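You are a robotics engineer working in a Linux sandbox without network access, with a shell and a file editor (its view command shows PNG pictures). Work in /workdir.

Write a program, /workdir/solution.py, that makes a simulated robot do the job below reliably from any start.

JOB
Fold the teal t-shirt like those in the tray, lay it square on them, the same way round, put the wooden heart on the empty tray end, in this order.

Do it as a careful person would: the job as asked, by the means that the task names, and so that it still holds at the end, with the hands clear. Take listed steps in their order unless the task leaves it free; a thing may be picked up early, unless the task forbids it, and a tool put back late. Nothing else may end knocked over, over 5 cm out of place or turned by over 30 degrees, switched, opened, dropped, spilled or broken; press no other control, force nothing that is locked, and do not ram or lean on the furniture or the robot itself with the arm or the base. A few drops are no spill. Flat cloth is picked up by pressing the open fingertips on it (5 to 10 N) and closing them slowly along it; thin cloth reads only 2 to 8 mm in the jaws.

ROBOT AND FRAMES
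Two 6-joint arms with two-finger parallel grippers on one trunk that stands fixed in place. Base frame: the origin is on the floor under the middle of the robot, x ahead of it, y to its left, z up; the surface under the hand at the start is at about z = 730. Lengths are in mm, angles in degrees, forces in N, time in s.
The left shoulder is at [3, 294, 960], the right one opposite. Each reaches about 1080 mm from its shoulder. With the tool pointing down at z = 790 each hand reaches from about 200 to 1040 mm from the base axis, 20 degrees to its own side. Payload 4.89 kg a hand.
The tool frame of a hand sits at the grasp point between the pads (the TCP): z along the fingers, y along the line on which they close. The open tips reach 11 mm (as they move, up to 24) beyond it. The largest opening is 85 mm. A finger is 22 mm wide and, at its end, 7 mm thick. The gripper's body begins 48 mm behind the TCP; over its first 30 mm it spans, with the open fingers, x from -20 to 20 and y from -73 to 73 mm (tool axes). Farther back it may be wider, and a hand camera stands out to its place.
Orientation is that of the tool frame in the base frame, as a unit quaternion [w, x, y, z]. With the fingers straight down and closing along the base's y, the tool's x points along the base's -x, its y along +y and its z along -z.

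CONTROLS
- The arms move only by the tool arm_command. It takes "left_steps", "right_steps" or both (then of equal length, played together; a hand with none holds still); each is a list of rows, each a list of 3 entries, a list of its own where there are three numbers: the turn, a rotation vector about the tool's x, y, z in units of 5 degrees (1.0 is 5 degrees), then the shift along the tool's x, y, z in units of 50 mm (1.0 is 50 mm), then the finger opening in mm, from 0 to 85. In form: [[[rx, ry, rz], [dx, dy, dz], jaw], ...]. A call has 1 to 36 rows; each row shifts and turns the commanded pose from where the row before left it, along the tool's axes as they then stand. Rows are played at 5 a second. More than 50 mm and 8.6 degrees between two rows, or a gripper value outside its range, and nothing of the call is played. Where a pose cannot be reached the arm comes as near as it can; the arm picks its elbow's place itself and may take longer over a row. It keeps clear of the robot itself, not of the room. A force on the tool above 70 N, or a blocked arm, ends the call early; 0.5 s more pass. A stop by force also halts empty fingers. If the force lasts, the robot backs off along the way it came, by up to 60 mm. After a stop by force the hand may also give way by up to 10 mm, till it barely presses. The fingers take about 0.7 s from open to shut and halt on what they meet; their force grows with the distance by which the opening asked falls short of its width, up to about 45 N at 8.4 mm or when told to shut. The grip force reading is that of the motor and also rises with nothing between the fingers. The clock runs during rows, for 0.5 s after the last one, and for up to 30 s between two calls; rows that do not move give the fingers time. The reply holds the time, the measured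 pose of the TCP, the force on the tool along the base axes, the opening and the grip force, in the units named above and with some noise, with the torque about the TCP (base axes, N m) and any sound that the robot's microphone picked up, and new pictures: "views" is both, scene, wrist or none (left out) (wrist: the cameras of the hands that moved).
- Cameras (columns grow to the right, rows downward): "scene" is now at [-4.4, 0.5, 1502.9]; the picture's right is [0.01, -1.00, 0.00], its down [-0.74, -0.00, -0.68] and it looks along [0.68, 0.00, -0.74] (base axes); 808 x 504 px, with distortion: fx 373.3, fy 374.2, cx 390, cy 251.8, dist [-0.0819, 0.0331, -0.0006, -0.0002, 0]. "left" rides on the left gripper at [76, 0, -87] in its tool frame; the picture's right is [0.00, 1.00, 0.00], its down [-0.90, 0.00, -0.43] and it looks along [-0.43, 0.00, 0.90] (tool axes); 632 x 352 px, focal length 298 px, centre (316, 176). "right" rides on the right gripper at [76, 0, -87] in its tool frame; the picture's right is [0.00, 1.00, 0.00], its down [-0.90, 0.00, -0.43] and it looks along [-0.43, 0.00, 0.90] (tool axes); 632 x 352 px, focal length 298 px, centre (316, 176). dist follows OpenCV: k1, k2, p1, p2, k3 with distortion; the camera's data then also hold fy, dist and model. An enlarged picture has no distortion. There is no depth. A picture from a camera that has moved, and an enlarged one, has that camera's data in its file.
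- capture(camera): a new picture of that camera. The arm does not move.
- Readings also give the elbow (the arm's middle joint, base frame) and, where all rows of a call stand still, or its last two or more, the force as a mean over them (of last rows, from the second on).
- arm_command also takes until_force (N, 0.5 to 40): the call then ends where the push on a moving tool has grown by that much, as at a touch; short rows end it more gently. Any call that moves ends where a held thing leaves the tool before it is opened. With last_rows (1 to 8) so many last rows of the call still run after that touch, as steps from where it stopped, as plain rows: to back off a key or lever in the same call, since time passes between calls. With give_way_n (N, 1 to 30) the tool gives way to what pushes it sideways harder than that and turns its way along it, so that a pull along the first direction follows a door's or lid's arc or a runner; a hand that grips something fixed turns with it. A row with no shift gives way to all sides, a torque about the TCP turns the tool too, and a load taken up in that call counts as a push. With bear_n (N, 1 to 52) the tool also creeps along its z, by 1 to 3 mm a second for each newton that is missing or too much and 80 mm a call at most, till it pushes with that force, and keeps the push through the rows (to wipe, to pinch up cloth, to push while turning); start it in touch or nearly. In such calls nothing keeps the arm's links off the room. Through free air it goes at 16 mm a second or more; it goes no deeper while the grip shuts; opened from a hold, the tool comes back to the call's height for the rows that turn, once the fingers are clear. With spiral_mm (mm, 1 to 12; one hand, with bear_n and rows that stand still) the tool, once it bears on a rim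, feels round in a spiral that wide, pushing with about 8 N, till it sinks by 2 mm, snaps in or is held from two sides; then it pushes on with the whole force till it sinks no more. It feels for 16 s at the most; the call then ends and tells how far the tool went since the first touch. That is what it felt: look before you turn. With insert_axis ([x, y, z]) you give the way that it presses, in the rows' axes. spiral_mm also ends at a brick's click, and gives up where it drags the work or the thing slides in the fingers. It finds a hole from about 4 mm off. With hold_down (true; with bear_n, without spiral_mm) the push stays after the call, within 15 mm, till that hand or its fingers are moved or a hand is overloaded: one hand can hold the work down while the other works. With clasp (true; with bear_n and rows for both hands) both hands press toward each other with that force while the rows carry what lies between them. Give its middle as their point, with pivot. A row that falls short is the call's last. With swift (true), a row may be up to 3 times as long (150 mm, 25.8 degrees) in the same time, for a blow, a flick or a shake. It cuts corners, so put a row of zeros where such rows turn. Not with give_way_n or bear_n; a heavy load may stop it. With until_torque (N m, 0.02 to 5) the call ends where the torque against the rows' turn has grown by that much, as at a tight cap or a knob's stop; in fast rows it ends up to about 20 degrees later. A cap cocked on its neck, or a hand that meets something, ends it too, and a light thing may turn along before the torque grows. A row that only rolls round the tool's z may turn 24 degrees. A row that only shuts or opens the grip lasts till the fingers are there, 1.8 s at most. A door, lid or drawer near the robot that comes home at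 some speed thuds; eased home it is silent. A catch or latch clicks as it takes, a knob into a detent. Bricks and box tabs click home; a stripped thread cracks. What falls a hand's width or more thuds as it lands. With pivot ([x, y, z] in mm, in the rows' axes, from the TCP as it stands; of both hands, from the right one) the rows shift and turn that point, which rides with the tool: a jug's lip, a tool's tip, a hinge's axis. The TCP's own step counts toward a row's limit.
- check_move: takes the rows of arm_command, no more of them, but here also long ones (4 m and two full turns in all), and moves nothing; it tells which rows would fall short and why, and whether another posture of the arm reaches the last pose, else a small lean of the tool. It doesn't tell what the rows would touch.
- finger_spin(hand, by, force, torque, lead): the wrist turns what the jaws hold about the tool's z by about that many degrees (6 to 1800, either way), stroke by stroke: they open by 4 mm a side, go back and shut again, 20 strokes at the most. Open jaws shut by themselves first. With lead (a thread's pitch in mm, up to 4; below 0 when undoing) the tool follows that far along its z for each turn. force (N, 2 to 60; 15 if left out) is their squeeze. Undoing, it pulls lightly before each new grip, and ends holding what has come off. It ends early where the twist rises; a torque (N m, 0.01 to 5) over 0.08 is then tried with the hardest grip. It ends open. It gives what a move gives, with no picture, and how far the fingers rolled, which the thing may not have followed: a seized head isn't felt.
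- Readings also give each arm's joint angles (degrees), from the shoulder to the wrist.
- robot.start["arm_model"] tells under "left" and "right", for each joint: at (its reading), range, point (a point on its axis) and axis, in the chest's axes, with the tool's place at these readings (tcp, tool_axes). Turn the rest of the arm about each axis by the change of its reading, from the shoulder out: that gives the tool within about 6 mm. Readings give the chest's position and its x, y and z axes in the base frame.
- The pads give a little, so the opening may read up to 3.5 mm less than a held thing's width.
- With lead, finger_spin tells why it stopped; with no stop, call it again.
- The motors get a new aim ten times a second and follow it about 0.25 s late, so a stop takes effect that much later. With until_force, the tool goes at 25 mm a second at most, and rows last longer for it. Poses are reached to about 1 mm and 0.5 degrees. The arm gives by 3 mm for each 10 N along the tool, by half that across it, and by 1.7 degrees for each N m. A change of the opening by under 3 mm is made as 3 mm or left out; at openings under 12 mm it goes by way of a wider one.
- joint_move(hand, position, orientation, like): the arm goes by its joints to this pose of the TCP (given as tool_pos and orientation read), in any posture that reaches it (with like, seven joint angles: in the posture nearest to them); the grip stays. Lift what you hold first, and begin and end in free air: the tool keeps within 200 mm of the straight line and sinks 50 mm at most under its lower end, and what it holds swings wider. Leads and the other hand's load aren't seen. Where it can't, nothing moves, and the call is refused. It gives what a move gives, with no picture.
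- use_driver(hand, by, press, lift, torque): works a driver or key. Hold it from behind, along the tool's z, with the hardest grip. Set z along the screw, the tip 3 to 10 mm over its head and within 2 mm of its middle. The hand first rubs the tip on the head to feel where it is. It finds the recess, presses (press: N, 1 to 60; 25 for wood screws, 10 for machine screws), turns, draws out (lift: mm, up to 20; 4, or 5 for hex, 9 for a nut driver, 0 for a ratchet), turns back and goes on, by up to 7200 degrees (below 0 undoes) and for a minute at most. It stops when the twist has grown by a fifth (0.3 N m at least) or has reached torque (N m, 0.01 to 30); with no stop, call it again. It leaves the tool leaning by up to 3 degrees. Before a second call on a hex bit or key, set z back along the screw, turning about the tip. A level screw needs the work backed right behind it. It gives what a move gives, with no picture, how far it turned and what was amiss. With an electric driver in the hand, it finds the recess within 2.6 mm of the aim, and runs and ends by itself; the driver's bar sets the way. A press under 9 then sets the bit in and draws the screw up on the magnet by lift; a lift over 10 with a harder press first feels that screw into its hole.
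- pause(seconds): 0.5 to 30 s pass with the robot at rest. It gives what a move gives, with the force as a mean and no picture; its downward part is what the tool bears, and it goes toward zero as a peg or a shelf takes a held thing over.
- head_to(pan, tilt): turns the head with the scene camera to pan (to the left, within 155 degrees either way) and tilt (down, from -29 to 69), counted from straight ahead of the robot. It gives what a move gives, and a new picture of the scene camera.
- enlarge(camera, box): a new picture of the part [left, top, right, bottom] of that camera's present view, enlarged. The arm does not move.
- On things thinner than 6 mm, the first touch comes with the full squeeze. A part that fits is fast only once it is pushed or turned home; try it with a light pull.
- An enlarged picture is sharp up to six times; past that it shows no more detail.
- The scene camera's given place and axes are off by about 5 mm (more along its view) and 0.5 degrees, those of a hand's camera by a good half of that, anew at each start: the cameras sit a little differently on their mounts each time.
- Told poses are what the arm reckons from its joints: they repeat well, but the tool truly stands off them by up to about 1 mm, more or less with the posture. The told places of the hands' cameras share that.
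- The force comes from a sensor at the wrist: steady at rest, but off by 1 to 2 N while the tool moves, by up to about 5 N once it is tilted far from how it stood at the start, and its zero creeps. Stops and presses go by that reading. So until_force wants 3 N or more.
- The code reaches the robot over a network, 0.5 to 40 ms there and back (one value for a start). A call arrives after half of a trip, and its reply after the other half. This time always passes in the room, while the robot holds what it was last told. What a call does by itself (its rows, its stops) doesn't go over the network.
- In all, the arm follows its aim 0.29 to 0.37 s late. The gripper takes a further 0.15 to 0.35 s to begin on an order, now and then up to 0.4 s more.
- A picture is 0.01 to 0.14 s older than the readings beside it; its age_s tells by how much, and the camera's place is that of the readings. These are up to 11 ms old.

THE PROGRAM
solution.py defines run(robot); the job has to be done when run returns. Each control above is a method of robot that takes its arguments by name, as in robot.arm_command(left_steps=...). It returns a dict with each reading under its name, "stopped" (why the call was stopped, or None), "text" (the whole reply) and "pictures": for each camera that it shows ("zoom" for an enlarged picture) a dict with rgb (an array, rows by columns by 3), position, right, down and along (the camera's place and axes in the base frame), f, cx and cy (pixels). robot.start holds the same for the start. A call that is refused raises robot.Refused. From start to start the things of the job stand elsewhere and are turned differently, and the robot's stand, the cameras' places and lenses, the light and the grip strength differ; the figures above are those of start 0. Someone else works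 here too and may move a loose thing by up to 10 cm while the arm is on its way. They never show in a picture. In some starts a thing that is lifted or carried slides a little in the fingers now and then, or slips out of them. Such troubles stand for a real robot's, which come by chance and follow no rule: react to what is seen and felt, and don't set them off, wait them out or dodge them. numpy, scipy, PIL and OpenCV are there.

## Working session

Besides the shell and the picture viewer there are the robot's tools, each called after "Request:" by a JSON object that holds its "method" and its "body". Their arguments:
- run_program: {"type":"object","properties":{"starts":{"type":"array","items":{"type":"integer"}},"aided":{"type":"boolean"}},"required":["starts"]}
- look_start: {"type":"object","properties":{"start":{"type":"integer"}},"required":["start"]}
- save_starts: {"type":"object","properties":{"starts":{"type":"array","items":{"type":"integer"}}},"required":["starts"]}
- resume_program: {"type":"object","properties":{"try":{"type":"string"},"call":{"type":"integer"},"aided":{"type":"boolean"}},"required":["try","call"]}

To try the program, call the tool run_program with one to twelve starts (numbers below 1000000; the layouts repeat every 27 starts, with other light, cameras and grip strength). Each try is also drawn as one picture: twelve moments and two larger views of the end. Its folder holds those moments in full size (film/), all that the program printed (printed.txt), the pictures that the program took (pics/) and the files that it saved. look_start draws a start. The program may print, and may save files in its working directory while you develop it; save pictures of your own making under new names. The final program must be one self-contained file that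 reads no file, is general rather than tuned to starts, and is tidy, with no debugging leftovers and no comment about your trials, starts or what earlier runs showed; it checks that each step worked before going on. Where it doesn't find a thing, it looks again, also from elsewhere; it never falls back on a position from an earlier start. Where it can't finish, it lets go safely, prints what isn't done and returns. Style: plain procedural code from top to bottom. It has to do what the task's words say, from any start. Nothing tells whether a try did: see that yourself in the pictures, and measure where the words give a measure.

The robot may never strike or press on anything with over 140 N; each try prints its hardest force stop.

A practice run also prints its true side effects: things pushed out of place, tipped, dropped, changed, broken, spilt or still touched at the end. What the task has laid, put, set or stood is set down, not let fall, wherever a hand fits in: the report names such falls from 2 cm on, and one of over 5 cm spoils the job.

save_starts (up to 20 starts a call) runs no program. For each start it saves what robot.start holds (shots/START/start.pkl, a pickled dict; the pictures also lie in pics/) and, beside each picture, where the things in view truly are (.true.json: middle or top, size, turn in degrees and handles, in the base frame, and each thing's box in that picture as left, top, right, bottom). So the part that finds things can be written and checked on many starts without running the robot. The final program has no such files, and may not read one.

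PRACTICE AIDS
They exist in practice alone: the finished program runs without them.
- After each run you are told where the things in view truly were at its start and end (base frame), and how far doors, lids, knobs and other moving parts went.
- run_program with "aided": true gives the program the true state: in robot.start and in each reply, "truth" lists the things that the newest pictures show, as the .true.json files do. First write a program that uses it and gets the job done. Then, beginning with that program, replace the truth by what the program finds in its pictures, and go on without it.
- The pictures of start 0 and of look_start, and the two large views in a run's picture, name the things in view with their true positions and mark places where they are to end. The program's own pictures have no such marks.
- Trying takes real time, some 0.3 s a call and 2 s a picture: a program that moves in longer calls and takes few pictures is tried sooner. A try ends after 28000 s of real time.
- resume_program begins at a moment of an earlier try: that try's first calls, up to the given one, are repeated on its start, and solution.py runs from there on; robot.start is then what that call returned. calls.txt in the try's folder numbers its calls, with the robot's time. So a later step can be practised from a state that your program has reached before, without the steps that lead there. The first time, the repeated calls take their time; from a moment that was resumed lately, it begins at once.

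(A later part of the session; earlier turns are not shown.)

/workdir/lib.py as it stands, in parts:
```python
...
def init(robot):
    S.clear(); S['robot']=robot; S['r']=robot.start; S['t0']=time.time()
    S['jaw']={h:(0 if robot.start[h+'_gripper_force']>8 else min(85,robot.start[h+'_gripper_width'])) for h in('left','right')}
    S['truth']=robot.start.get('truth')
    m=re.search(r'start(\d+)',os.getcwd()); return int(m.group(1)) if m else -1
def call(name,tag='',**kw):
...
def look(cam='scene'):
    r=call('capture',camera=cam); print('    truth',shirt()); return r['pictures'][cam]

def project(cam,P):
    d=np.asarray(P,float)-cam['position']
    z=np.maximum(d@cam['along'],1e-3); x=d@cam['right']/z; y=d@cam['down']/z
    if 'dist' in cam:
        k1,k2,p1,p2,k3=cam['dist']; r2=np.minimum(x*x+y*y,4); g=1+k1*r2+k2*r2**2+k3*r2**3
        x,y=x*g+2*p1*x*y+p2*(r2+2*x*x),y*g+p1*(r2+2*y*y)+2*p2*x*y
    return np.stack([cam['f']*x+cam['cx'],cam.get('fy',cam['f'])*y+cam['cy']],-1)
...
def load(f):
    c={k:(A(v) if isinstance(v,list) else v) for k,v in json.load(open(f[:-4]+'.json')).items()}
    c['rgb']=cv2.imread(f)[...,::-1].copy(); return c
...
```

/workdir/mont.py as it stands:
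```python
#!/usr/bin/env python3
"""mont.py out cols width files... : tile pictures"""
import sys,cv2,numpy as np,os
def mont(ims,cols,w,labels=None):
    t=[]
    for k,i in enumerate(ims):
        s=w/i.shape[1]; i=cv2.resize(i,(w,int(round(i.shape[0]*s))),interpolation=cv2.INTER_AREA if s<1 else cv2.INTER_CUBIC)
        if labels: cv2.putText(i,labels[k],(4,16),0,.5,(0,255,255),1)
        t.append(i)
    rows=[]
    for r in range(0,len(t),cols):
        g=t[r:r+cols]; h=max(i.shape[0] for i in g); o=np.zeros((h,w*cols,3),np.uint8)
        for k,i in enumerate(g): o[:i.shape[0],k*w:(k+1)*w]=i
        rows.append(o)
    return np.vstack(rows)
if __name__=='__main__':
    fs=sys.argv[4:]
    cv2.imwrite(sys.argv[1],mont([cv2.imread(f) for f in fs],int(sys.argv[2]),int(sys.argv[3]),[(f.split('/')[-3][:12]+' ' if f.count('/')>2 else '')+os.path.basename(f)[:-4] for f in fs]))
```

View /workdir/start0/pics/000_scene.png

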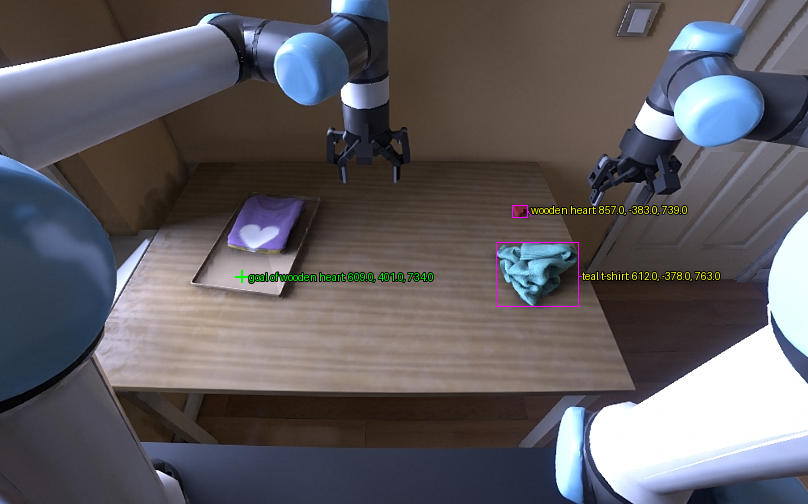

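```bash
cd /workdir && ls runs/008_start0 runs/008_start0/pics && python3 mont.py tmp/a.png 6 330 $(for k in 2 3 4; do for s in 0 1 5 7 9 20; do ls runs/008_start$s/v*_$k.png; done; done) && cat runs/008_start0/log.txt | cut -c1-200 | head -70
```

```text
runs/008_start0:
calls.txt
film
film.png
log.txt
pics
printed.txt
solution.py
v002_0.png
v007_1.png
v014_1.png
v024_2.png
v034_3.png
v045_4.png

runs/008_start0/pics:
000_left.json
000_left.png
000_right.json
000_right.png
000_scene.json
000_scene.png
002_scene.json
002_scene.png
003_right.json
003_right.png
005_right.json
005_right.png
009_scene.json
009_scene.png
010_left.json
010_left.png
012_left.json
012_left.png
018_scene.json
018_scene.png
019_right.json
019_right.png
021_right.json
021_right.png
026_scene.json
026_scene.png
031_scene.json
031_scene.png
032_left.json
032_left.png
032_right.json
032_right.png
034_left.json
034_left.png
034_right.json
034_right.png
038_scene.json
038_scene.png
043_scene.json
043_scene.png
044_zoom.json
044_zoom.png
045_left.json
045_left.png
045_right.json
045_right.png
048_left.json
048_left.png
048_right.json
048_right.png
052_scene.json
052_scene.png
057_scene.json
057_scene.png
058_zoom.json
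058_zoom.png
#1 arm_command  t=1.9 real=2 stop=None | l [329.9, 479.5, 1049.6] F[0.0, 0.1, 0.5] w85.1 g0.0 | r [329.3, -479.6, 1049.2] F[0.2, -0.6, 0.2] w85.1 g0.0
#2 head_to  t=3.0 real=3 stop=None | l [330.0, 479.4, 1049.8] F[-0.2, 0.3, 0.3] w85.1 g0.1 | r [329.7, -479.2, 1049.3] F[0.6, -0.4, 0.2] w85.1 g0.1
#3 arm_command pinch t=5.2 real=6 stop=None | l [330.1, 479.5, 1049.7] F[0.3, -0.2, 0.6] w85.1 g0.1 | r [537.6, -351.8, 860.1] F[-0.4, 0.0, -0.6] w40.3 g0.0
#4 arm_command  t=6.5 real=11 stop=None | l [329.9, 479.5, 1049.8] F[0.1, -0.7, 0.9] w85.1 g0.0 | r [537.4, -351.8, 760.8] F[0.0, 0.4, 2.2] w40.7 g0.4
#5 arm_command  t=9.7 real=43 stop=None | l [329.9, 479.5, 1049.8] F[0.8, -0.5, 1.1] w85.1 g0.1 | r [537.6, -351.1, 759.1] F[0.5, 0.6, 7.0] w6.7 g25.7
#6 arm_command  t=15.9 real=98 stop=None | l [329.7, 479.6, 1049.8] F[-0.5, 0.0, -0.1] w85.1 g0.1 | r [519.2, -308.6, 772.3] F[-0.4, 0.3, 0.1] w6.3 g24.8
#7 capture  t=15.9 real=99 stop=None | l [329.7, 479.6, 1049.8] F[-0.5, 0.0, -0.1] w85.1 g0.1 | r [519.2, -308.6, 772.3] F[-0.4, 0.3, 0.1] w6.3 g24.8
     ['taken']
    truth open 0.26 A[ 516 -285  741] B[525 -71 742] S[587  20 734] T[ 470 -246  732] N[ 547 -114  733]
#8 arm_command pinch t=18.0 real=117 stop=None | l [614.6, -1.6, 859.0] F[0.6, 0.2, -0.1] w40.0 g0.0 | r [519.5, -308.9, 771.9] F[-0.3, 0.8, 0.6] w6.3 g25.6
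#9 arm_command  t=19.3 real=127 stop=None | l [615.0, -1.0, 760.7] F[-0.5, 0.2, 0.6] w40.0 g0.1 | r [519.5, -308.5, 772.2] F[-0.2, 0.1, 0.0] w6.3 g25.8
#10 arm_command  t=22.3 real=154 stop=None | l [615.3, -1.5, 757.2] F[-1.5, 0.4, 7.0] w3.3 g45.0 | r [519.4, -308.4, 772.2] F[-0.5, -0.2, 0.3] w6.3 g24.7
#11 arm_command  t=23.8 real=165 stop=None | l [615.3, -1.5, 757.2] F[-1.8, 0.5, 7.0] w3.3 g44.6 | r [519.3, -308.5, 772.3] F[-0.4, -0.2, 0.1] w40.3 g0.1
#12 arm_command  t=25.8 real=180 stop=None | l [615.1, -1.4, 757.2] F[0.1, -0.6, 6.2] w3.3 g44.8 | r [329.3, -478.1, 1050.0] F[-0.4, 0.0, -0.4] w40.3 g0.1
#13 arm_command  t=32.4 real=224 stop=None | l [518.9, 232.9, 772.2] F[0.0, -0.4, 0.5] w3.3 g45.4 | r [329.6, -478.1, 1050.1] F[-0.2, 0.1, -0.4] w40.3 g0.0
#14 capture  t=32.4 real=225 stop=None | l [518.9, 232.9, 772.2] F[0.0, -0.4, 0.5] w3.3 g45.4 | r [329.6, -478.1, 1050.1] F[-0.2, 0.1, -0.4] w40.3 g0.0
     ['taken']
    truth open 0.4 A[ 527 -242  733] B[517  -3 731] S[520 258 739] T[ 482 -211  732] N[580   9 732]
#15 arm_command pinch t=34.3 real=237 stop=None | l [518.9, 233.0, 772.3] F[-0.4, 0.1, 0.6] w3.3 g44.9 | r [544.0, -231.3, 858.6] F[-0.5, -0.2, 0.3] w40.3 g0.0
#16 arm_command  t=35.5 real=244 stop=None | l [519.0, 233.0, 772.3] F[0.0, 0.1, 0.7] w3.3 g45.0 | r [545.3, -231.4, 760.2] F[-0.4, 0.4, 0.4] w40.3 g0.0
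#17 arm_command  t=43.4 real=296 stop=None | l [518.9, 233.0, 772.4] F[0.0, 0.1, 0.4] w3.3 g44.9 | r [545.2, -231.1, 756.4] F[-1.4, 0.3, 6.1] w2.2 g21.0
#18 arm_command  t=45.8 real=315 stop=None | l [619.1, 138.2, 1150.0] F[0.4, 0.4, -0.3] w3.3 g44.5 | r [619.9, -314.9, 1147.1] F[0.5, 0.7, -0.6] w2.2 g21.1
#19 arm_command stretch t=48.5 real=328 stop=stopped in row 11 (left hand): the force on the tool changed by as much as was asked; the commanded pose now lies on the row's line, as far along as the to
     ["stopped in row 11 (left hand): the force on the tool changed by as much as was asked; the commanded pose now lies on the row's line, as far along as the tool got"]
L 529.712988541132
#20 capture  t=48.5 real=329 stop=None | l [618.6, 181.6, 1150.2] F[0.4, -3.0, -0.2] w3.3 g44.7 | r [620.7, -358.1, 1147.1] F[0.2, 3.1, -0.8] w2.2 g20.5
     ['taken']
    truth open 0.14 A[ 616 -366 1112] B[605 -92 960] S[ 610  208 1118] T[ 624 -199  868] N[622  43 940]
#21 arm_command  t=51.8 real=347 stop=None | l [431.3, 177.5, 769.4] F[0.8, -2.4, -0.8] w3.3 g44.7 | r [429.5, -353.6, 771.3] F[0.0, 2.1, 0.2] w2.2 g20.8
#22 arm_command  t=53.2 real=355 stop=None | l [431.4, 177.5, 769.4] F[0.4, -0.2, -1.0] w40.0 g0.0 | r [429.5, -353.6, 771.3] F[0.0, -0.4, 0.4] w40.3 g0.0
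#23 arm_command  t=55.2 real=360 stop=None | l [329.5, 479.4, 1049.3] F[0.8, 0.0, -0.7] w40.0 g0.0 | r [329.9, -479.6, 1049.2] F[0.1, 0.4, -0.4] w40.3 g0.0
#24 capture  t=55.2 real=362 stop=None | l [329.5, 479.4, 1049.3] F[0.8, 0.0, -0.7] w40.0 g0.0 | r [329.9, -479.6, 1049.2] F[0.1, 0.4, -0.4] w40.3 g0.0
     ['taken']
    truth open 0.66 A[ 429 -366  733] B[ 573 -103  731] S[410 171 739] T[ 701 -196  733] N[600  38 732]
#25 arm_command pinch t=58.0 real=365 stop=None | l [494.7, 110.8, 856.7] F[-0.3, 0.2, 0.4] w40.0 g0.0 | r [644.3, -79.3, 858.1] F[-0.2, 0.1, -0.3] w40.3 g0.0
#26 arm_command  t=60.2 real=372 stop=None | l [497.5, 110.1, 760.1] F[-0.4, 0.2, 0.6] w40.0 g0.0 | r [646.1, -77.0, 759.0] F[0.1, -0.1, 0.5] w40.3 g0.0
#27 arm_command  t=64.2 real=397 stop=None | l [497.8, 109.5, 756.5] F[-1.4, 0.7, 8.0] w3.7 g31.4 | r [646.5, -77.2, 756.8] F[0.3, 1.3, 6.5] w3.3 g45.0
#28 arm_command  t=67.2 real=418 stop=None | l [589.0, 31.5, 1207.6] F[0.4, 0.2, -0.6] w3.3 g31.4 | r [591.6, -205.5, 1207.5] F[0.1, 0.2, -0.5] w3.0 g44.9
#29 arm_command stretch t=69.0 real=427 stop=stopped in row 7 (left hand): the force on the tool changed by as much as was asked; the commanded pose now lies on the row's line, as far along as the too
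     ["stopped in row 7 (left hand): the force on the tool changed by as much as was asked; the commanded pose now lies on the row's line, as far along as the tool got"]
L 239.99999999999991 269.02523692874985
#30 capture  t=69.0 real=428 stop=None | l [589.0, 49.9, 1207.1] F[0.1, -0.9, -0.2] w3.3 g31.0 | r [592.7, -223.1, 1207.4] F[-0.2, 1.6, -0.4] w3.0 g44.9
     ['taken']
    truth open 0.15 A[ 535 -258  828] B[586  20 833] S[ 592  138 1145] T[ 634 -266 1100] N[ 624 -103 1175]
#31 arm_command  t=73.7 real=458 stop=None | l [380.7, 44.8, 765.8] F[0.0, -1.4, 0.4] w3.3 g30.7 | r [379.3, -224.1, 766.2] F[0.8, 1.0, 0.4] w3.0 g45.0
#32 arm_command  t=75.1 real=466 stop=None | l [380.6, 44.8, 765.7] F[-0.1, -0.2, 0.5] w40.3 g0.0 | r [379.3, -224.1, 766.3] F[0.0, 0.1, 0.0] w40.0 g0.0
#33 arm_command  t=77.3 real=476 stop=None | l [329.7, 479.9, 1049.1] F[-0.5, 0.2, 0.6] w40.3 g0.1 | r [332.3, -480.6, 1048.8] F[-0.3, 0.6, 0.2] w40.0 g0.0
#34 capture  t=77.3 real=478 stop=None | l [329.7, 479.9, 1049.1] F[-0.5, 0.2, 0.6] w40.3 g0.1 | r [332.3, -480.6, 1048.8] F[-0.3, 0.6, 0.2] w40.0 g0.0
     ['taken']
    truth open 0.82 A[ 725 -278  736] B[725  16 732] S[407 138 738] T[ 464 -260  755] N[378 -89 749]
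#35 enlarge  t=77.3 real=479 stop=None | l [329.7, 479.9, 1049.1] F[-0.5, 0.2, 0.6] w40.3 g0.1 | r [332.3, -480.6, 1048.8] F[-0.3, 0.6, 0.2] w40.0 g0.0
     ['2.65 times; it has an f, cx and cy of its own']
#36 arm_command pinch t=80.4 real=482 stop=None | l [707.2, 1.0, 855.9] F[0.1, 0.4, 1.4] w40.3 g0.0 | r [708.6, -264.4, 856.0] F[-0.2, 0.4, -0.1] w40.0 g0.1
#37 arm_command  t=82.5 real=489 stop=None | l [710.8, -1.0, 758.9] F[-0.2, -0.5, 0.8] w40.3 g0.1 | r [710.3, -262.5, 760.5] F[0.2, 0.4, 0.1] w40.0 g0.0
#38 arm_command  t=87.2 real=524 stop=None | l [710.4, -1.2, 756.6] F[0.9, -0.1, 5.5] w3.3 g44.6 | r [710.3, -262.1, 756.5] F[-0.6, -0.1, 6.5] w3.3 g28.7
#39 arm_command  t=90.0 real=544 stop=None | l [590.5, 42.0, 1206.7] F[-0.1, 0.2, -0.4] w3.3 g44.6 | r [590.6, -218.6, 1206.0] F[0.2, 0.2, -0.6] w3.0 g29.2
#40 arm_command stretch t=91.7 real=554 stop=stopped in row 6 (left hand): the force on the tool changed by as much as was asked; the commanded pose now lies on the row's line, as far along as the too
     ["stopped in row 6 (left hand): the force on the tool changed by as much as was asked; the commanded pose now lies on the row's line, as far along as the tool got"]
L 262.0 284.3043357287573
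#41 capture  t=91.7 real=555 stop=None | l [590.1, 55.7, 1206.9] F[-0.4, -2.2, 0.0] w3.3 g44.5 | r [591.4, -232.6, 1206.0] F[-0.4, 1.9, -0.1] w3.0 g29.6
     ['taken']
    truth open 0.12 A[ 598 -254 1183] B[ 592   73 1185] S[602  96 852] T[ 529 -226  851] N[586 -67 783]
#42 arm_command  t=96.3 real=581 stop=None | l [381.9, 53.8, 765.1] F[0.2, -1.0, 1.1] w3.3 g44.8 | r [379.7, -228.4, 765.5] F[0.5, 1.4, -0.1] w3.0 g28.9
#43 arm_command  t=97.8 real=587 stop=None | l [382.1, 54.0, 764.2] F[0.5, -0.1, 0.4] w40.3 g0.0 | r [379.8, -228.4, 765.5] F[0.0, 0.4, 0.1] w40.0 g0.0
#44 arm_command  t=100.2 real=596 stop=None | l [330.1, 478.8, 1052.0] F[0.2, -1.4, 0.5] w40.3 g0.1 | r [331.2, -480.2, 1050.5] F[-0.2, 0.3, -0.1] w40.0 g0.1
#45 capture  t=100.2 real=597 stop=None | l [330.1, 478.8, 1052.0] F[0.2, -1.4, 0.5] w40.3 g0.1 | r [331.2, -480.2, 1050.5] F[-0.2, 0.3, -0.1] w40.0 g0.1
     ['taken']
    truth open 0.95 A[ 366 -231  756] B[349  59 748] S[672 171 736] T[ 649 -230  731] N[767 -67 732]
#46 enlarge  t=100.2 real=598 stop=None | l [330.1, 478.8, 1052.0] F[0.2, -1.4, 0.5] w40.3 g0.1 | r [331.2, -480.2, 1050.5] F[-0.2, 0.3, -0.1] w40.0 g0.1
     ['2.65 times; it has an f, cx and cy of its own']
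```

View /workdir/tmp/a.png

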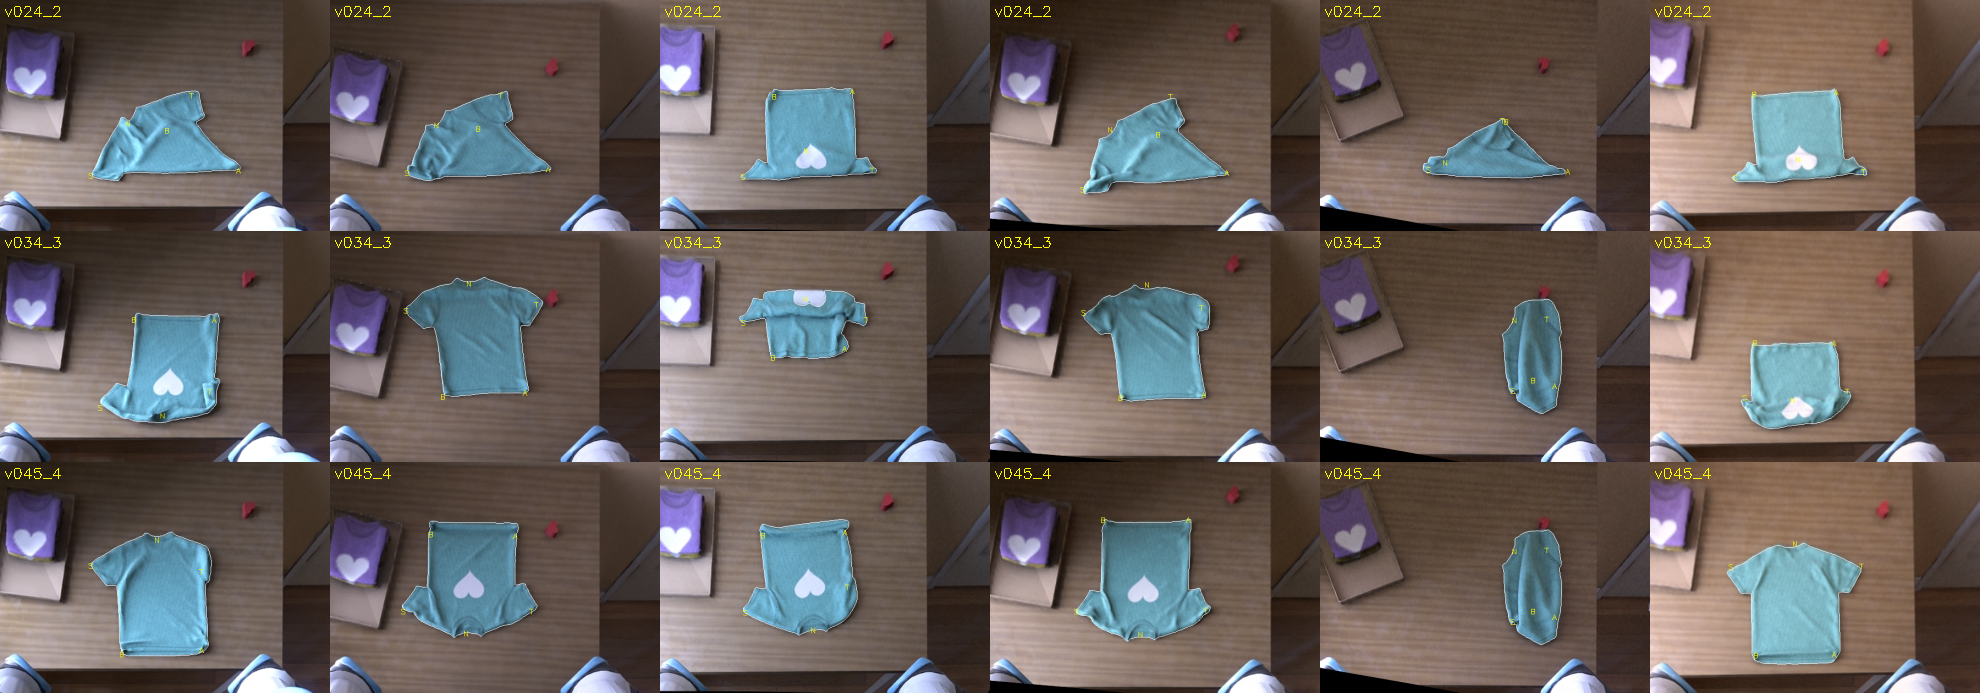

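```bash
mkdir -p /workdir/src && cd /workdir && cat > src/a_motion.py <<'EOF'
"""Fold the teal t-shirt, lay it on the pile in the tray, put the wooden heart on the tray's empty end.

A hand's pose is [x, y, z, yaw, lean x, lean y]: the place of the closed fingertips, the turn about the
tool's axis (0: the jaws close along the base's y) and how far the wrist leans along x and y, in degrees.
"""
import itertools

import cv2
import numpy as np
from scipy.spatial import cKDTree
from scipy.spatial.transform import Rotation

TABLE = 730.0
FINGER = 24.0
SIDE = {"left": 1, "right": -1}
OTHER = {"left": "right", "right": "left"}
SHOULDER = {"left": np.array([60.0, 420.0, 960.0]), "right": np.array([60.0, -420.0, 960.0])}
LONGEST_REACH = 790.0

reading = {}
jaws = {}


class Trouble(Exception):
    """A step did not work out."""


# ---------------------------------------------------------------- geometry

def vec(*values):
    return np.array(values, float)


def unit(v):
    return v / max(np.linalg.norm(v), 1e-9)


def heading(degrees):
    return vec(np.cos(np.radians(degrees)), np.sin(np.radians(degrees)))


def bearing(v):
    return np.degrees(np.arctan2(v[1], v[0]))


def across(v):
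    return vec(-v[1], v[0])


def wrap(degrees, period=360):
    return (degrees + period / 2) % period - period / 2


def pose(xy, height, yaw, lean=(0, 0)):
    return vec(xy[0], xy[1], TABLE + height, yaw, lean[0], lean[1])


def raised(p, by):
    return p + vec(0, 0, by, 0, 0, 0)


def tool_axes(p):
    c, s = heading(p[3])
    upright = np.array([[-c, -s, 0], [-s, c, 0], [0, 0, -1]])
    return Rotation.from_rotvec([-p[5], p[4], 0], degrees=True).as_matrix() @ upright


def grasp_point(p):
    return p[:3] - FINGER * tool_axes(p)[:, 2]


# ---------------------------------------------------------------- the arms

def arm_shape(hand, p):
    """The arm at a pose: how far it is stretched, its azimuth, and balls (centres, radii) that fill it."""
    x, y, z = tool_axes(p).T
    tcp, base = grasp_point(p), SHOULDER[hand]
    wrist = tcp - 242 * z
    span = wrist - base
    azimuth = bearing(span) + SIDE[hand] * np.degrees(np.arcsin(min(1, 134 / np.hypot(*span[:2]))))
    out = vec(*heading(azimuth), 0)
    normal = vec(-out[1], out[0], 0)
    inward, link = -SIDE[hand] * normal, unit(np.cross(z, normal))
    joint = wrist - 100 * link - 134 * inward
    stretch = np.linalg.norm(joint - base)
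    rise = np.arctan2(joint[2] - base[2], (joint - base) @ out)
    rise += np.arccos(np.clip((425 ** 2 + stretch ** 2 - 392 ** 2) / (850 * stretch), -1, 1))
    elbow = base + 425 * (out * np.cos(rise) + vec(0, 0, np.sin(rise)))
    parts = [(base + 138 * inward, elbow + 138 * inward, 60), (elbow + 150 * inward, elbow, 62), (elbow, joint, 48),
             (joint - 20 * inward, joint + 134 * inward, 48), (wrist - 125 * link, wrist, 48),
             (wrist - 30 * z, tcp - 95 * z, 48), (tcp - 65 * z - 45 * y, tcp - 65 * z + 45 * y, 24),
             (tcp - 105 * z - 50 * x, tcp - 90 * z + 80 * x, 24), (tcp - 50 * z, tcp + 12 * z, 18)]
    centres = np.vstack([np.linspace(a, b, 7) for a, b, _ in parts])
    return stretch, azimuth, centres, np.repeat([radius for _, _, radius in parts], 7)


def within_reach(hand, p):
    """The same pose, with the wrist leaning towards the shoulder as far as the reach demands."""
    p = p.copy()
    for _ in range(40):
        if arm_shape(hand, p)[0] < LONGEST_REACH:
            break
        p[4:] += 2 * unit(SHOULDER[hand][:2] - p[:2])
    return p


def arm_gap(left, right):
    _, _, a, a_radii = arm_shape("left", left)
    _, _, b, b_radii = arm_shape("right", right)
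    return (np.linalg.norm(a[:, None] - b[None], axis=2) - a_radii[:, None] - b_radii[None]).min()


def twist(hand, path):
    """The most that the last joint is turned along a path."""
    return max(abs(p[3] - arm_shape(hand, p)[1]) for p in path)


def turned(path, by):
    return [p + vec(0, 0, 0, by, 0, 0) for p in path]


def easiest(paths):
    """The paths with the half turns of the hands that suit the last joints and keep the arms apart."""
    choices = [[turned(path, by) for by in (-360, -180, 0, 180, 360)] for path in paths.values()]
    choices = [sorted(options, key=lambda path: twist(hand, path))[:2] for hand, options in zip(paths, choices)]
    best, best_score = None, -np.inf
    for choice in itertools.product(*choices):
        plan = dict(zip(paths, choice))
        twists = [twist(hand, path) for hand, path in plan.items()]
        score = -0.05 * sum(twists) - 10 * max(0, max(twists) - 150)
        if len(plan) == 2:
            score += min(60, *map(arm_gap, plan["left"], plan["right"]))
        if score > best_score:
            best, best_score = plan, score
    return best


def note(reply):
    reading.update(reply)
    return reply


def pose_of(hand):
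    w, x, y, z = reading[hand + "_orientation"]
    axes = Rotation.from_quat([x, y, z, w]).as_matrix()
    lean = -unit(axes[:2, 2]) * np.degrees(np.arccos(np.clip(-axes[2, 2], -1, 1)))
    upright = Rotation.from_rotvec([lean[1], -lean[0], 0], degrees=True).as_matrix() @ axes
    p = vec(*(reading[hand + "_tool_pos"] + FINGER * axes[:, 2]), bearing(upright[:2, 1]) - 90, *lean)
    azimuth = arm_shape(hand, p)[1]
    p[3] = azimuth + wrap(p[3] - azimuth)
    return p


def row(before, after, jaw):
    axes = tool_axes(before)
    turn = Rotation.from_matrix(axes.T @ tool_axes(after)).as_rotvec(degrees=True)
    shift = axes.T @ (grasp_point(after) - grasp_point(before))
    return [(turn / 5).tolist(), (shift / 50).tolist(), float(jaw)]


def go(robot, paths, step=45, swift=False, views="none", **options):
    """Move the hands together through their lists of poses, and check that they arrive."""
    step, turn = (110, 18) if swift else (step, 7.5)
    paths = {hand: [pose_of(hand)] + [within_reach(hand, p) for p in path] for hand, path in paths.items()}
    rows = {hand: [] for hand in paths}
    for legs in zip(*[zip(path, path[1:]) for path in paths.values()]):
        count = max(max(np.linalg.norm((b - a)[:3]) / step, np.linalg.norm((b - a)[3:]) / turn) for a, b in legs)
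        for hand, (a, b) in zip(paths, legs):
            poses = np.linspace(a, b, int(count) + 2)
            rows[hand] += [row(p, q, jaws[hand]) for p, q in zip(poses, poses[1:])]
    total = len(next(iter(rows.values())))
    for first in range(0, total, 36):
        steps = {hand + "_steps": rows[hand][first:first + 36] for hand in paths}
        reply = note(robot.arm_command(**steps, swift=swift, views=views if first + 36 >= total else "none", **options))
        if reply["stopped"] and "until_force" in options:
            return reply
        if reply["stopped"]:
            raise Trouble("a move was stopped: " + str(reply["stopped"]))
    for hand, path in paths.items():
        if np.linalg.norm(pose_of(hand)[:3] - path[-1][:3]) > 20:
            raise Trouble(f"the {hand} hand did not get where it was sent")
    return reply


def set_jaws(robot, hands, opening):
    jaws.update({hand: opening for hand in hands})
    return note(robot.arm_command(**{hand + "_steps": [[[0, 0, 0], [0, 0, 0], opening]] for hand in hands}, views="none"))


def holds(hand):
    return reading[hand + "_gripper_width"] > 1.0


def park(robot, hands=("left", "right")):
    """Lift the hands and take them out of the head camera's view of the table."""
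    paths = {}
    for hand in hands:
        here = pose_of(hand)
        paths[hand] = [raised(here, max(0, TABLE + 130 - here[2])), pose((330, 500 * SIDE[hand]), 320, 0)]
    go(robot, paths, swift=True)

EOF
cat > dev.py <<'EOF'
"""dev helpers: logging proxy, variants, pictures"""
import sys,os,re,time,traceback,numpy as np,cv2,json,fcntl
sys.path.insert(0,'/workdir')
import lib
np.set_printoptions(suppress=True,precision=0,linewidth=200)
class Proxy:
    def __init__(s,robot):
        s._r=robot; s.start=robot.start; s.Refused=robot.Refused; s.n=0; s.t0=time.time(); s.truth=robot.start.get('truth'); s.q=dict(robot.start)
    def __getattr__(s,name):
        def f(**kw):
            r=getattr(s._r,name)(**kw); s.n+=1; s.q.update(r); q=s.q
            if r.get('truth'): s.truth=r['truth']
            who='<'.join(fr.name for fr in traceback.extract_stack()[-2:-5:-1])
            print(f"#{s.n} {who} t={q['time']:.0f}", *[f"|{h[0]} {np.array(q[h+'_tool_pos'])} F{np.array(q[h+'_force'])} w{q[h+'_gripper_width']}" for h in('left','right') if name=='arm_command' and h+'_steps' in kw], name if name!='arm_command' else '', (r['stopped'] or '')[:60] ,flush=True)
            ex=[l[:220] for l in r['text'].split('\n') if not re.match(r'(left|right|chest|head|time|taken|stopped in row \d+ \(\w+ hand\): the force on the tool changed)',l) and 'it has an f' not in l]
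            if ex: print('    ',ex)
            return r
        return f
    def thing(s,n):
        for t in s.truth or []:
            if n in t['name']: return t
def variant():
    with open('/workdir/tmp/counter','a+') as f:
        fcntl.flock(f,fcntl.LOCK_EX); f.seek(0); n=len(f.read()); f.write('x')
    return n
def start_no():
    m=re.search(r'start(\d+)',os.getcwd()); return int(m.group(1)) if m else -1
def logged(f):
    def g(robot):
        o=sys.stdout; sys.stdout=open('log.txt','w',buffering=1); t0=time.time()
        try: f(Proxy(robot))
        except Exception as e:
            traceback.print_exc(file=sys.stdout); print('EXC',repr(e)[:200],file=o)
        print('real',time.time()-t0); sys.stdout=o
    return g
def snap(robot,name,centre,half=230,z=737):
    cam=robot.capture(camera='scene')['pictures']['scene']
    u=lib.project(cam,[[centre[0]+a,centre[1]+b,z] for a in(-half,half) for b in(-half,half)])
    H,W=cam['rgb'].shape[:2]
    c=robot.enlarge(camera='scene',box=[int(v) for v in (*np.maximum(u.min(0),0),*np.minimum(u.max(0),[W-1,H-1]))])['pictures']['zoom']
    r,k=np.mgrid[:2*half,:2*half]
    uv=lib.project(c,np.stack([centre[0]+half-r,centre[1]+half-k,np.full(r.shape,z)],-1)).astype(np.float32)
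    cv2.imwrite(f'v{robot.n:03d}_{name}.png',cv2.remap(c['rgb'],uv[...,0],uv[...,1],cv2.INTER_LINEAR)[...,::-1])
    print('truth',robot.thing('teal'))
    return cam
EOF
cat > solution.py <<'EOF'
import sys; sys.path.insert(0,'/workdir')
from dev import *
exec(open('/workdir/src/a_motion.py').read())
def pinch(robot,paths,outs,jaw=38,height=6,force=7):
    """paths[h][0]: where the inner finger stands"""
    jaws.update({h:jaw for h in paths})
    S={h:paths[h][0]+vec(*outs[h]*(jaw/2-2),0,0,0,0) for h in paths}
    go(robot,{h:[raised(S[h],100)] for h in paths},swift=True,views='wrist')
    go(robot,{h:[raised(S[h],height)] for h in paths})
    steps={}
    for h in paths:
        d=tool_axes(S[h]).T@vec(*-outs[h],0); js=[jaw,jaw*.75,jaw*.5,jaw*.25,0,0]
        steps[h+'_steps']=[[[0,0,0],list(d*k*(jaw/2-2)/4/50),float(j)] for j,k in zip(js,[0,0,1,1,1,1])]; jaws[h]=0
    note(robot.arm_command(**steps,bear_n=force,views='wrist'))
def assign(a,b,outs):
    best=None
    for L,R,o in((a,b,outs),(b,a,outs[::-1])):
        p=easiest({'left':L,'right':R}); g=min(map(arm_gap,p['left'],p['right'])); e=max(arm_shape(h,q)[0] for h in p for q in p[h])
        sc=min(g,830-e)
        if best is None or sc>best[0]: best=(sc,p,dict(zip(SIDE,o)),g,e)
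    print('gap',best[3],'ext',best[4]); return best[1],best[2]
def arc(p0,out,r,yaw,tilt,end,side=vec(0,0),k=.85):
    P=[]
    for f in np.linspace(0,1,7):
        P.append(pose(p0-out*r*(1-np.cos(f*np.pi)),k*r*np.sin(f*np.pi)+end*f,yaw,side-out*tilt*min(1,1.3*f)))
    return P
def leave(robot,hands,jaw=24):
    set_jaws(robot,hands,jaw)
    P={}
    for h in hands:
        p=pose_of(h); P[h]=[p+vec(*-tool_axes(p)[:,2]*45,0,0,0)]
    go(robot,P); park(robot,hands)
@logged
def run(robot):
    V=variant(); print('variant',V)
    note(robot.start); jaws.update(left=40,right=40)
    note(robot.capture(camera='scene')); t=robot.thing('teal')
    A_,B_,S_,T_=np.array(t['own_corners'])[:,:2]; N=np.array(t['neck'])[:2]
    hem=(A_+B_)/2; a=unit(N-hem); e=across(a); O=N+a*25; print(t, np.linalg.norm(N-hem))
    P=lambda u,v: O+u*e-v*a
    C=P(0,218); snap(robot,'flat',C,280)
    for s in(1,-1):
        out=s*e; yaw=bearing(out)-90
        paths,outs=assign(arc(P(s*200,130),out,200-90,yaw,40,22),arc(P(s*127,415),out,127-90,yaw,40,18),[out,out])
        pinch(robot,paths,outs)
        go(robot,{h:p[1:] for h,p in paths.items()},step=30,views='both')
        leave(robot,list(paths)); snap(robot,'side',C,280)
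    if V%2==0:
        out=-a; v0=407; r=v0-222
    else:
        out=a; v0=45; r=218-v0
    yaw=bearing(out)-90
    paths,outs=assign(*[arc(P(s*70,v0),out,r,yaw,35,30,s*e*12) for s in(1,-1)],[out,out])
    pinch(robot,paths,outs,height=14)
    go(robot,{h:p[1:] for h,p in paths.items()},step=35,views='both')
    leave(robot,list(paths)); snap(robot,'half',C,280)
EOF
rm -f tmp/counter; cat runs/008_start1/calls.txt | sed -n '30,37p' | cut -c1-150; python3 - <<'EOF'
exec(open('/workdir/src/a_motion.py').read())
import pickle
s=pickle.load(open('/workdir/shots/0/start.pkl','rb')); note(s); print(pose_of('left'),pose_of('right'))
from scipy.spatial.transform import Rotation as R
p=vec(600,100,800,-100,20,-25); q=R.from_matrix(tool_axes(p)).as_quat(); reading['left_orientation']=[q[3],*q[:3]]; reading['left_tool_pos']=list(grasp_point(p)); print(pose_of('left'))
EOF
```

```text
30 78.8 s capture
31 83.6 s arm_command
32 85.1 s arm_command
33 87.7 s arm_command
34 87.8 s capture
35 87.9 s enlarge
36 89.8 s arm_command
37 91.2 s arm_command
[ 5.58548000e+02  4.77479999e+01  1.05940010e+03  7.10542736e-15
 -1.14591483e-01 -1.14591483e-01] [ 5.31452000e+02 -4.28800000e+02  1.02730005e+03 -3.55271368e-15
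  1.14591521e-01 -0.00000000e+00]
[ 600.  100.  800. -100.   20.  -25.]
```

Request:
{"method": "resume_program", "body": {"try": "008_start1", "call": 33, "aided": true}}

```text
start 1: the program ran to its end; ended at 144 s after 30 calls; force stops 0; side effects: none; picture: runs/009_start1/film.png
truly, at the start (base frame, mm): teal t-shirt middle [632.0, -300.0, 763.0], its own corners (two of the hem, then the upper outer ends) [[564.0, -233.0, 732.0], [741.0, -245.0, 735.0], [700.0, -308.0, 731.0], [610.0, -299.0, 731.0]], the middle of its top edge [692.0, -329.0, 732.0], 18% lying open; wooden heart middle [789.0, -288.0, 739.0], turned -173.0 degrees; empty tray end top [527.0, 434.0, 734.0], turned -103.0 degrees; folded purple t-shirt middle [696.0, 390.0, 765.0], turned -102.0 degrees
truly, at the end (base frame, mm): teal t-shirt middle [768.0, -15.0, 742.0], its own corners (two of the hem, then the upper outer ends) [[912.0, -35.0, 732.0], [877.0, 49.0, 738.0], [783.0, -55.0, 746.0], [743.0, 9.0, 740.0]], the middle of its top edge [861.0, -2.0, 732.0], 28% lying open; wooden heart middle [789.0, -288.0, 739.0], turned -173.0 degrees; empty tray end top [527.0, 434.0, 734.0], turned -103.0 degrees
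```

Request:
{"method": "resume_program", "body": {"try": "008_start20", "call": 44, "aided": true}}

```text
start 20: the program ran to its end; ended at 151 s after 30 calls; force stops 0; side effects: none; picture: runs/010_start20/film.png
truly, at the start (base frame, mm): teal t-shirt middle [725.0, -312.0, 763.0], its own corners (two of the hem, then the upper outer ends) [[641.0, -269.0, 732.0], [813.0, -229.0, 735.0], [792.0, -301.0, 731.0], [704.0, -318.0, 731.0]], the middle of its top edge [791.0, -323.0, 732.0], 18% lying open; wooden heart middle [874.0, -349.0, 739.0], turned -176.0 degrees; empty tray end top [676.0, 455.0, 734.0], turned -99.0 degrees; folded purple t-shirt middle [848.0, 424.0, 765.0], turned -97.0 degrees; gift tray middle [800.0, 436.0, 738.0], turned -99.0 degrees; folded yellow t-shirt middle [858.0, 420.0, 744.0], turned -100.0 degrees
truly, at the end (base frame, mm): teal t-shirt middle [551.0, -27.0, 738.0], its own corners (two of the hem, then the upper outer ends) [[351.0, -60.0, 738.0], [342.0, 12.0, 750.0], [656.0, -61.0, 749.0], [662.0, 17.0, 762.0]], the middle of its top edge [749.0, -24.0, 732.0], 51% lying open; wooden heart middle [874.0, -349.0, 739.0], turned -176.0 degrees; empty tray end top [676.0, 455.0, 734.0], turned -99.0 degrees
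```

```bash
cd /workdir; ls runs | tail -3; for d in $(ls -d runs/009* runs/010*); do cut -c1-250 $d/log.txt; done
```

```text
008_start9
009_start1
010_start20
variant 0
#1 run<g<<module> t=88 capture 
{'name': 'teal t-shirt', 'centre': [671.0, -27.0, 733.0], 'corners': [[445.0, 92.0, 742.0], [462.0, -209.0, 738.0], [784.0, -253.0, 738.0], [760.0, 226.0, 739.0]], 'top_z': 753.0, 'own_corners': [[462.0, -209.0, 738.0], [445.0, 92.0, 742.0], [760.0, 
#2 snap<run<g t=88 capture 
#3 snap<run<g t=88 enlarge 
truth {'name': 'teal t-shirt', 'centre': [671.0, -27.0, 733.0], 'corners': [[445.0, 92.0, 742.0], [462.0, -209.0, 738.0], [784.0, -253.0, 738.0], [760.0, 226.0, 739.0]], 'top_z': 753.0, 'own_corners': [[462.0, -209.0, 738.0], [445.0, 92.0, 742.0], [7
gap 68.94431528996753 ext 789.2980783993294
#4 go<pinch<run t=91 |l [456.  88. 854.] F[-1. -0. -1.] w37.7 |r [720. 197. 853.] F[-0.  0.  1.] w39.6  
#5 go<pinch<run t=92 |l [453.  87. 760.] F[ 0. -0. -0.] w37.7 |r [725. 198. 760.] F[ 0. -0.  1.] w39.6  
#6 pinch<run<g t=100 |l [456.  70. 756.] F[0. 2. 7.] w3.0 |r [728. 182. 756.] F[-2.  0.  7.] w3.0  
#7 go<run<g t=103 |l [467. -19. 763.] F[ 0.  0. -0.] w3.0 |r [760. -52. 767.] F[-3. -2.  1.] w2.2  
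#8 set_jaws<leave<run t=104 |l [467. -19. 763.] F[ 0.  1. -0.] w23.7 |r [760. -52. 766.] F[-3. -2.  1.] w23.7  
#9 go<leave<run t=106 |l [471. -48. 797.] F[-0.  0. -1.] w24.1 |r [764. -80. 802.] F[-2. -1.  0.] w23.7  
#10 go<park<leave t=108 |l [ 328.  498. 1075.] F[ 0. -0. -0.] w24.1 |r [ 331. -500. 1073.] F[0. 0. 1.] w23.7  
#11 snap<run<g t=108 capture 
#12 snap<run<g t=108 enlarge 
truth {'name': 'teal t-shirt', 'centre': [673.0, -54.0, 735.0], 'corners': [[445.0, 34.0, 739.0], [462.0, -210.0, 738.0], [783.0, -253.0, 738.0], [845.0, 86.0, 734.0]], 'top_z': 758.0, 'own_corners': [[462.0, -210.0, 738.0], [455.0, -17.0, 746.0], [7
gap 77.90772934990918 ext 789.6829278338673
#13 go<pinch<run t=110 |l [ 492. -196.  852.] F[ 0.  0. -0.] w38.1 |r [ 780. -233.  846.] F[-0.  0.  0.] w38.5  
#14 go<pinch<run t=112 |l [ 493. -199.  760.] F[ 0. -0. -1.] w38.1 |r [ 786. -231.  761.] F[ 0. -0.  1.] w38.5  
#15 pinch<run<g t=118 |l [ 491. -184.  756.] F[ 0. -2.  8.] w3.3 |r [ 784. -216.  756.] F[-0. -2.  6.] w3.0  
#16 go<run<g t=122 |l [478. -92. 762.] F[ 0. -1. -2.] w3.3 |r [751.  19. 766.] F[ 3.  2. -1.] w3.0  
#17 set_jaws<leave<run t=123 |l [477. -92. 763.] F[ 0. -1. -2.] w24.1 |r [751.  19. 766.] F[ 3.  2. -1.] w23.7  
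#18 go<leave<run t=124 |l [473. -63. 797.] F[ 0. -1. -1.] w24.1 |r [744.  47. 801.] F[ 3.  2. -1.] w23.7  
#19 go<park<leave t=127 |l [ 328.  499. 1075.] F[-0. -1.  0.] w24.1 |r [ 329. -498. 1075.] F[0. 0. 0.] w23.7  
#20 snap<run<g t=127 capture 
#21 snap<run<g t=127 enlarge 
truth {'name': 'teal t-shirt', 'centre': [670.0, -30.0, 737.0], 'corners': [[445.0, 34.0, 739.0], [456.0, -147.0, 743.0], [852.0, -95.0, 742.0], [845.0, 86.0, 734.0]], 'top_z': 760.0, 'own_corners': [[447.0, -101.0, 736.0], [455.0, -18.0, 746.0], [78
gap 44.47535660148456 ext 916.8251485197534
#22 go<pinch<run t=129 |l [453.  18. 853.] F[ 0. -0. -1.] w38.1 |r [ 472. -132.  853.] F[-0. -1.  0.] w37.7  
#23 go<pinch<run t=130 |l [455.  16. 767.] F[-0. -1. -0.] w38.1 |r [ 474. -130.  768.] F[-1. -0.  1.] w37.7  
#24 pinch<run<g t=134 |l [471.  16. 759.] F[-2. -1.  7.] w3.3 |r [ 490. -126.  760.] F[-2. -1.  8.] w5.2  
#25 go<run<g t=139 |l [845.  74. 777.] F[ 0. -2. -0.] w3.0 |r [862. -82. 780.] F[-2. -1.  1.] w4.1  
#26 set_jaws<leave<run t=140 |l [845.  74. 777.] F[-0. -1. -0.] w24.1 |r [862. -82. 780.] F[-2. -1.  1.] w24.1  
#27 go<leave<run t=141 |l [856.  92. 817.] F[ 0. -1. -1.] w24.1 |r [871. -95. 822.] F[-2. -1.  0.] w24.4  
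#28 go<park<leave t=144 |l [ 332.  501. 1074.] F[ 0. -0. -1.] w24.1 |r [ 331. -503. 1072.] F[ 0. -0.  0.] w24.1  
#29 snap<run<g t=144 capture 
#30 snap<run<g t=144 enlarge 
truth {'name': 'teal t-shirt', 'centre': [768.0, -15.0, 742.0], 'corners': [[668.0, 66.0, 750.0], [694.0, -118.0, 749.0], [915.0, -70.0, 732.0], [862.0, 101.0, 753.0]], 'top_z': 763.0, 'own_corners': [[912.0, -35.0, 732.0], [877.0, 49.0, 738.0], [783
real 236.560608625412
variant 1
#1 run<g<<module> t=102 capture 
{'name': 'teal t-shirt', 'centre': [555.0, -33.0, 733.0], 'corners': [[339.0, 119.0, 734.0], [332.0, -168.0, 735.0], [671.0, -268.0, 737.0], [668.0, 209.0, 733.0]], 'top_z': 753.0, 'own_corners': [[351.0, -167.0, 745.0], [347.0, 118.0, 747.0], [668.0
#2 snap<run<g t=102 capture 
#3 snap<run<g t=102 enlarge 
truth {'name': 'teal t-shirt', 'centre': [555.0, -33.0, 733.0], 'corners': [[339.0, 119.0, 734.0], [332.0, -168.0, 735.0], [671.0, -268.0, 737.0], [668.0, 209.0, 733.0]], 'top_z': 753.0, 'own_corners': [[351.0, -167.0, 745.0], [347.0, 118.0, 747.0], 
gap 76.41697802057925 ext 726.1712352418801
#4 go<pinch<run t=106 |l [362. 120. 854.] F[-0.  1. -0.] w37.2 |r [649. 190. 850.] F[-0.  0.  0.] w37.6  
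#5 go<pinch<run t=108 |l [362. 119. 760.] F[0. 0. 0.] w37.2 |r [647. 192. 760.] F[0. 0. 0.] w37.6  
#6 pinch<run<g t=111 |l [363. 102. 757.] F[0. 3. 8.] w2.4 |r [647. 177. 755.] F[-0.  2.  7.] w3.2  
#7 go<run<g t=114 |l [362.  13. 763.] F[-2.  1.  4.] w2.4 |r [646. -62. 767.] F[ 1. -0.  1.] w3.2  
#8 set_jaws<leave<run t=115 |l [362.  13. 764.] F[-2.  1.  4.] w24.4 |r [646. -62. 767.] F[ 1. -0.  1.] w24.0  
#9 go<leave<run t=116 |l [361. -16. 798.] F[-2.  1.  3.] w24.4 |r [646. -90. 802.] F[ 2. -0.  1.] w24.0  
#10 go<park<leave t=118 |l [ 330.  498. 1076.] F[-0. -0. -0.] w24.4 |r [ 330. -498. 1076.] F[ 0. -0.  0.] w24.0  
#11 snap<run<g t=118 capture 
#12 snap<run<g t=118 enlarge 
truth {'name': 'teal t-shirt', 'centre': [553.0, -58.0, 735.0], 'corners': [[330.0, -165.0, 734.0], [662.0, -276.0, 734.0], [756.0, 35.0, 732.0], [323.0, 62.0, 732.0]], 'top_z': 762.0, 'own_corners': [[346.0, -166.0, 746.0], [343.0, 13.0, 751.0], [65
gap 86.22203208177103 ext 730.071989406336
#13 go<pinch<run t=121 |l [ 362. -167.  850.] F[0. 1. 0.] w38.4 |r [ 643. -242.  849.] F[0. 0. 0.] w38.0  
#14 go<pinch<run t=122 |l [ 362. -169.  760.] F[-0.  1.  0.] w38.4 |r [ 647. -242.  760.] F[-0. -0.  0.] w38.0  
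#15 pinch<run<g t=125 |l [ 363. -153.  757.] F[ 0. -2.  7.] w4.0 |r [ 648. -225.  756.] F[ 0. -1.  7.] w2.8  
#16 go<run<g t=128 |l [362. -61. 764.] F[ 0.  1. -0.] w4.0 |r [645.  10. 766.] F[-2. -0. -0.] w2.8  
#17 set_jaws<leave<run t=130 |l [362. -61. 764.] F[ 0.  1. -1.] w24.0 |r [645.  10. 766.] F[-2. -0.  0.] w23.6  
#18 go<leave<run t=131 |l [361. -32. 798.] F[ 0.  0. -1.] w24.0 |r [645.  39. 801.] F[-2. -0. -0.] w23.6  
#19 go<park<leave t=133 |l [ 332.  498. 1075.] F[ 0.  0. -0.] w24.0 |r [ 330. -500. 1072.] F[ 0. -0.  0.] w23.6  
#20 snap<run<g t=133 capture 
#21 snap<run<g t=133 enlarge 
truth {'name': 'teal t-shirt', 'centre': [551.0, -27.0, 738.0], 'corners': [[323.0, 60.0, 732.0], [325.0, -113.0, 732.0], [735.0, -111.0, 741.0], [757.0, 34.0, 732.0]], 'top_z': 767.0, 'own_corners': [[351.0, -60.0, 738.0], [342.0, 12.0, 750.0], [655
gap 44.47535660148456 ext 632.7712076877281
#22 go<pinch<run t=136 |l [750.  53. 850.] F[-0.  1. -1.] w38.0 |r [ 748. -101.  852.] F[0. 0. 0.] w37.6  
#23 go<pinch<run t=138 |l [750.  50. 767.] F[-0.  0.  0.] w38.0 |r [748. -99. 767.] F[1. 0. 0.] w37.6  
#24 pinch<run<g t=140 |l [733.  48. 761.] F[-0.  1. -0.] w0.0 |r [731. -97. 760.] F[ 1. -0.  0.] w0.0  
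#25 go<run<g t=145 |l [372.  52. 780.] F[2. 2. 2.] w0.0 |r [372. -98. 781.] F[ 2. -0.  2.] w0.0  
#26 set_jaws<leave<run t=146 |l [372.  52. 780.] F[1. 2. 2.] w24.0 |r [372. -98. 781.] F[1. 0. 2.] w24.0  
#27 go<leave<run t=148 |l [347.  61. 816.] F[2. 2. 2.] w24.0 |r [ 348. -107.  817.] F[ 2. -0.  2.] w24.0  
#28 go<park<leave t=151 |l [ 328.  500. 1073.] F[-1. -0. -1.] w24.0 |r [ 328. -501. 1072.] F[-0.  0.  0.] w24.0  
#29 snap<run<g t=151 capture 
#30 snap<run<g t=151 enlarge 
truth {'name': 'teal t-shirt', 'centre': [551.0, -27.0, 738.0], 'corners': [[323.0, 60.0, 732.0], [325.0, -113.0, 732.0], [735.0, -113.0, 738.0], [758.0, 33.0, 732.0]], 'top_z': 766.0, 'own_corners': [[351.0, -60.0, 738.0], [342.0, 12.0, 750.0], [656
real 182.22322058677673
```

```bash
cd /workdir; python3 mont.py tmp/a.png 4 480 runs/009_start1/v*.png runs/010_start20/v*.png; ls runs/009_start1/pics | grep png | tr '\n' ' '
```

```text
045_scene.png 046_scene.png 047_zoom.png 048_left.png 048_right.png 050_left.png 050_right.png 052_left.png 052_right.png 052_scene.png 056_scene.png 057_zoom.png 058_left.png 058_right.png 060_left.png 060_right.png 062_left.png 062_right.png 062_scene.png 066_scene.png 067_zoom.png 068_left.png 068_right.png 070_left.png 070_right.png 072_left.png 072_right.png 072_scene.png 076_scene.png 077_zoom.png 
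```

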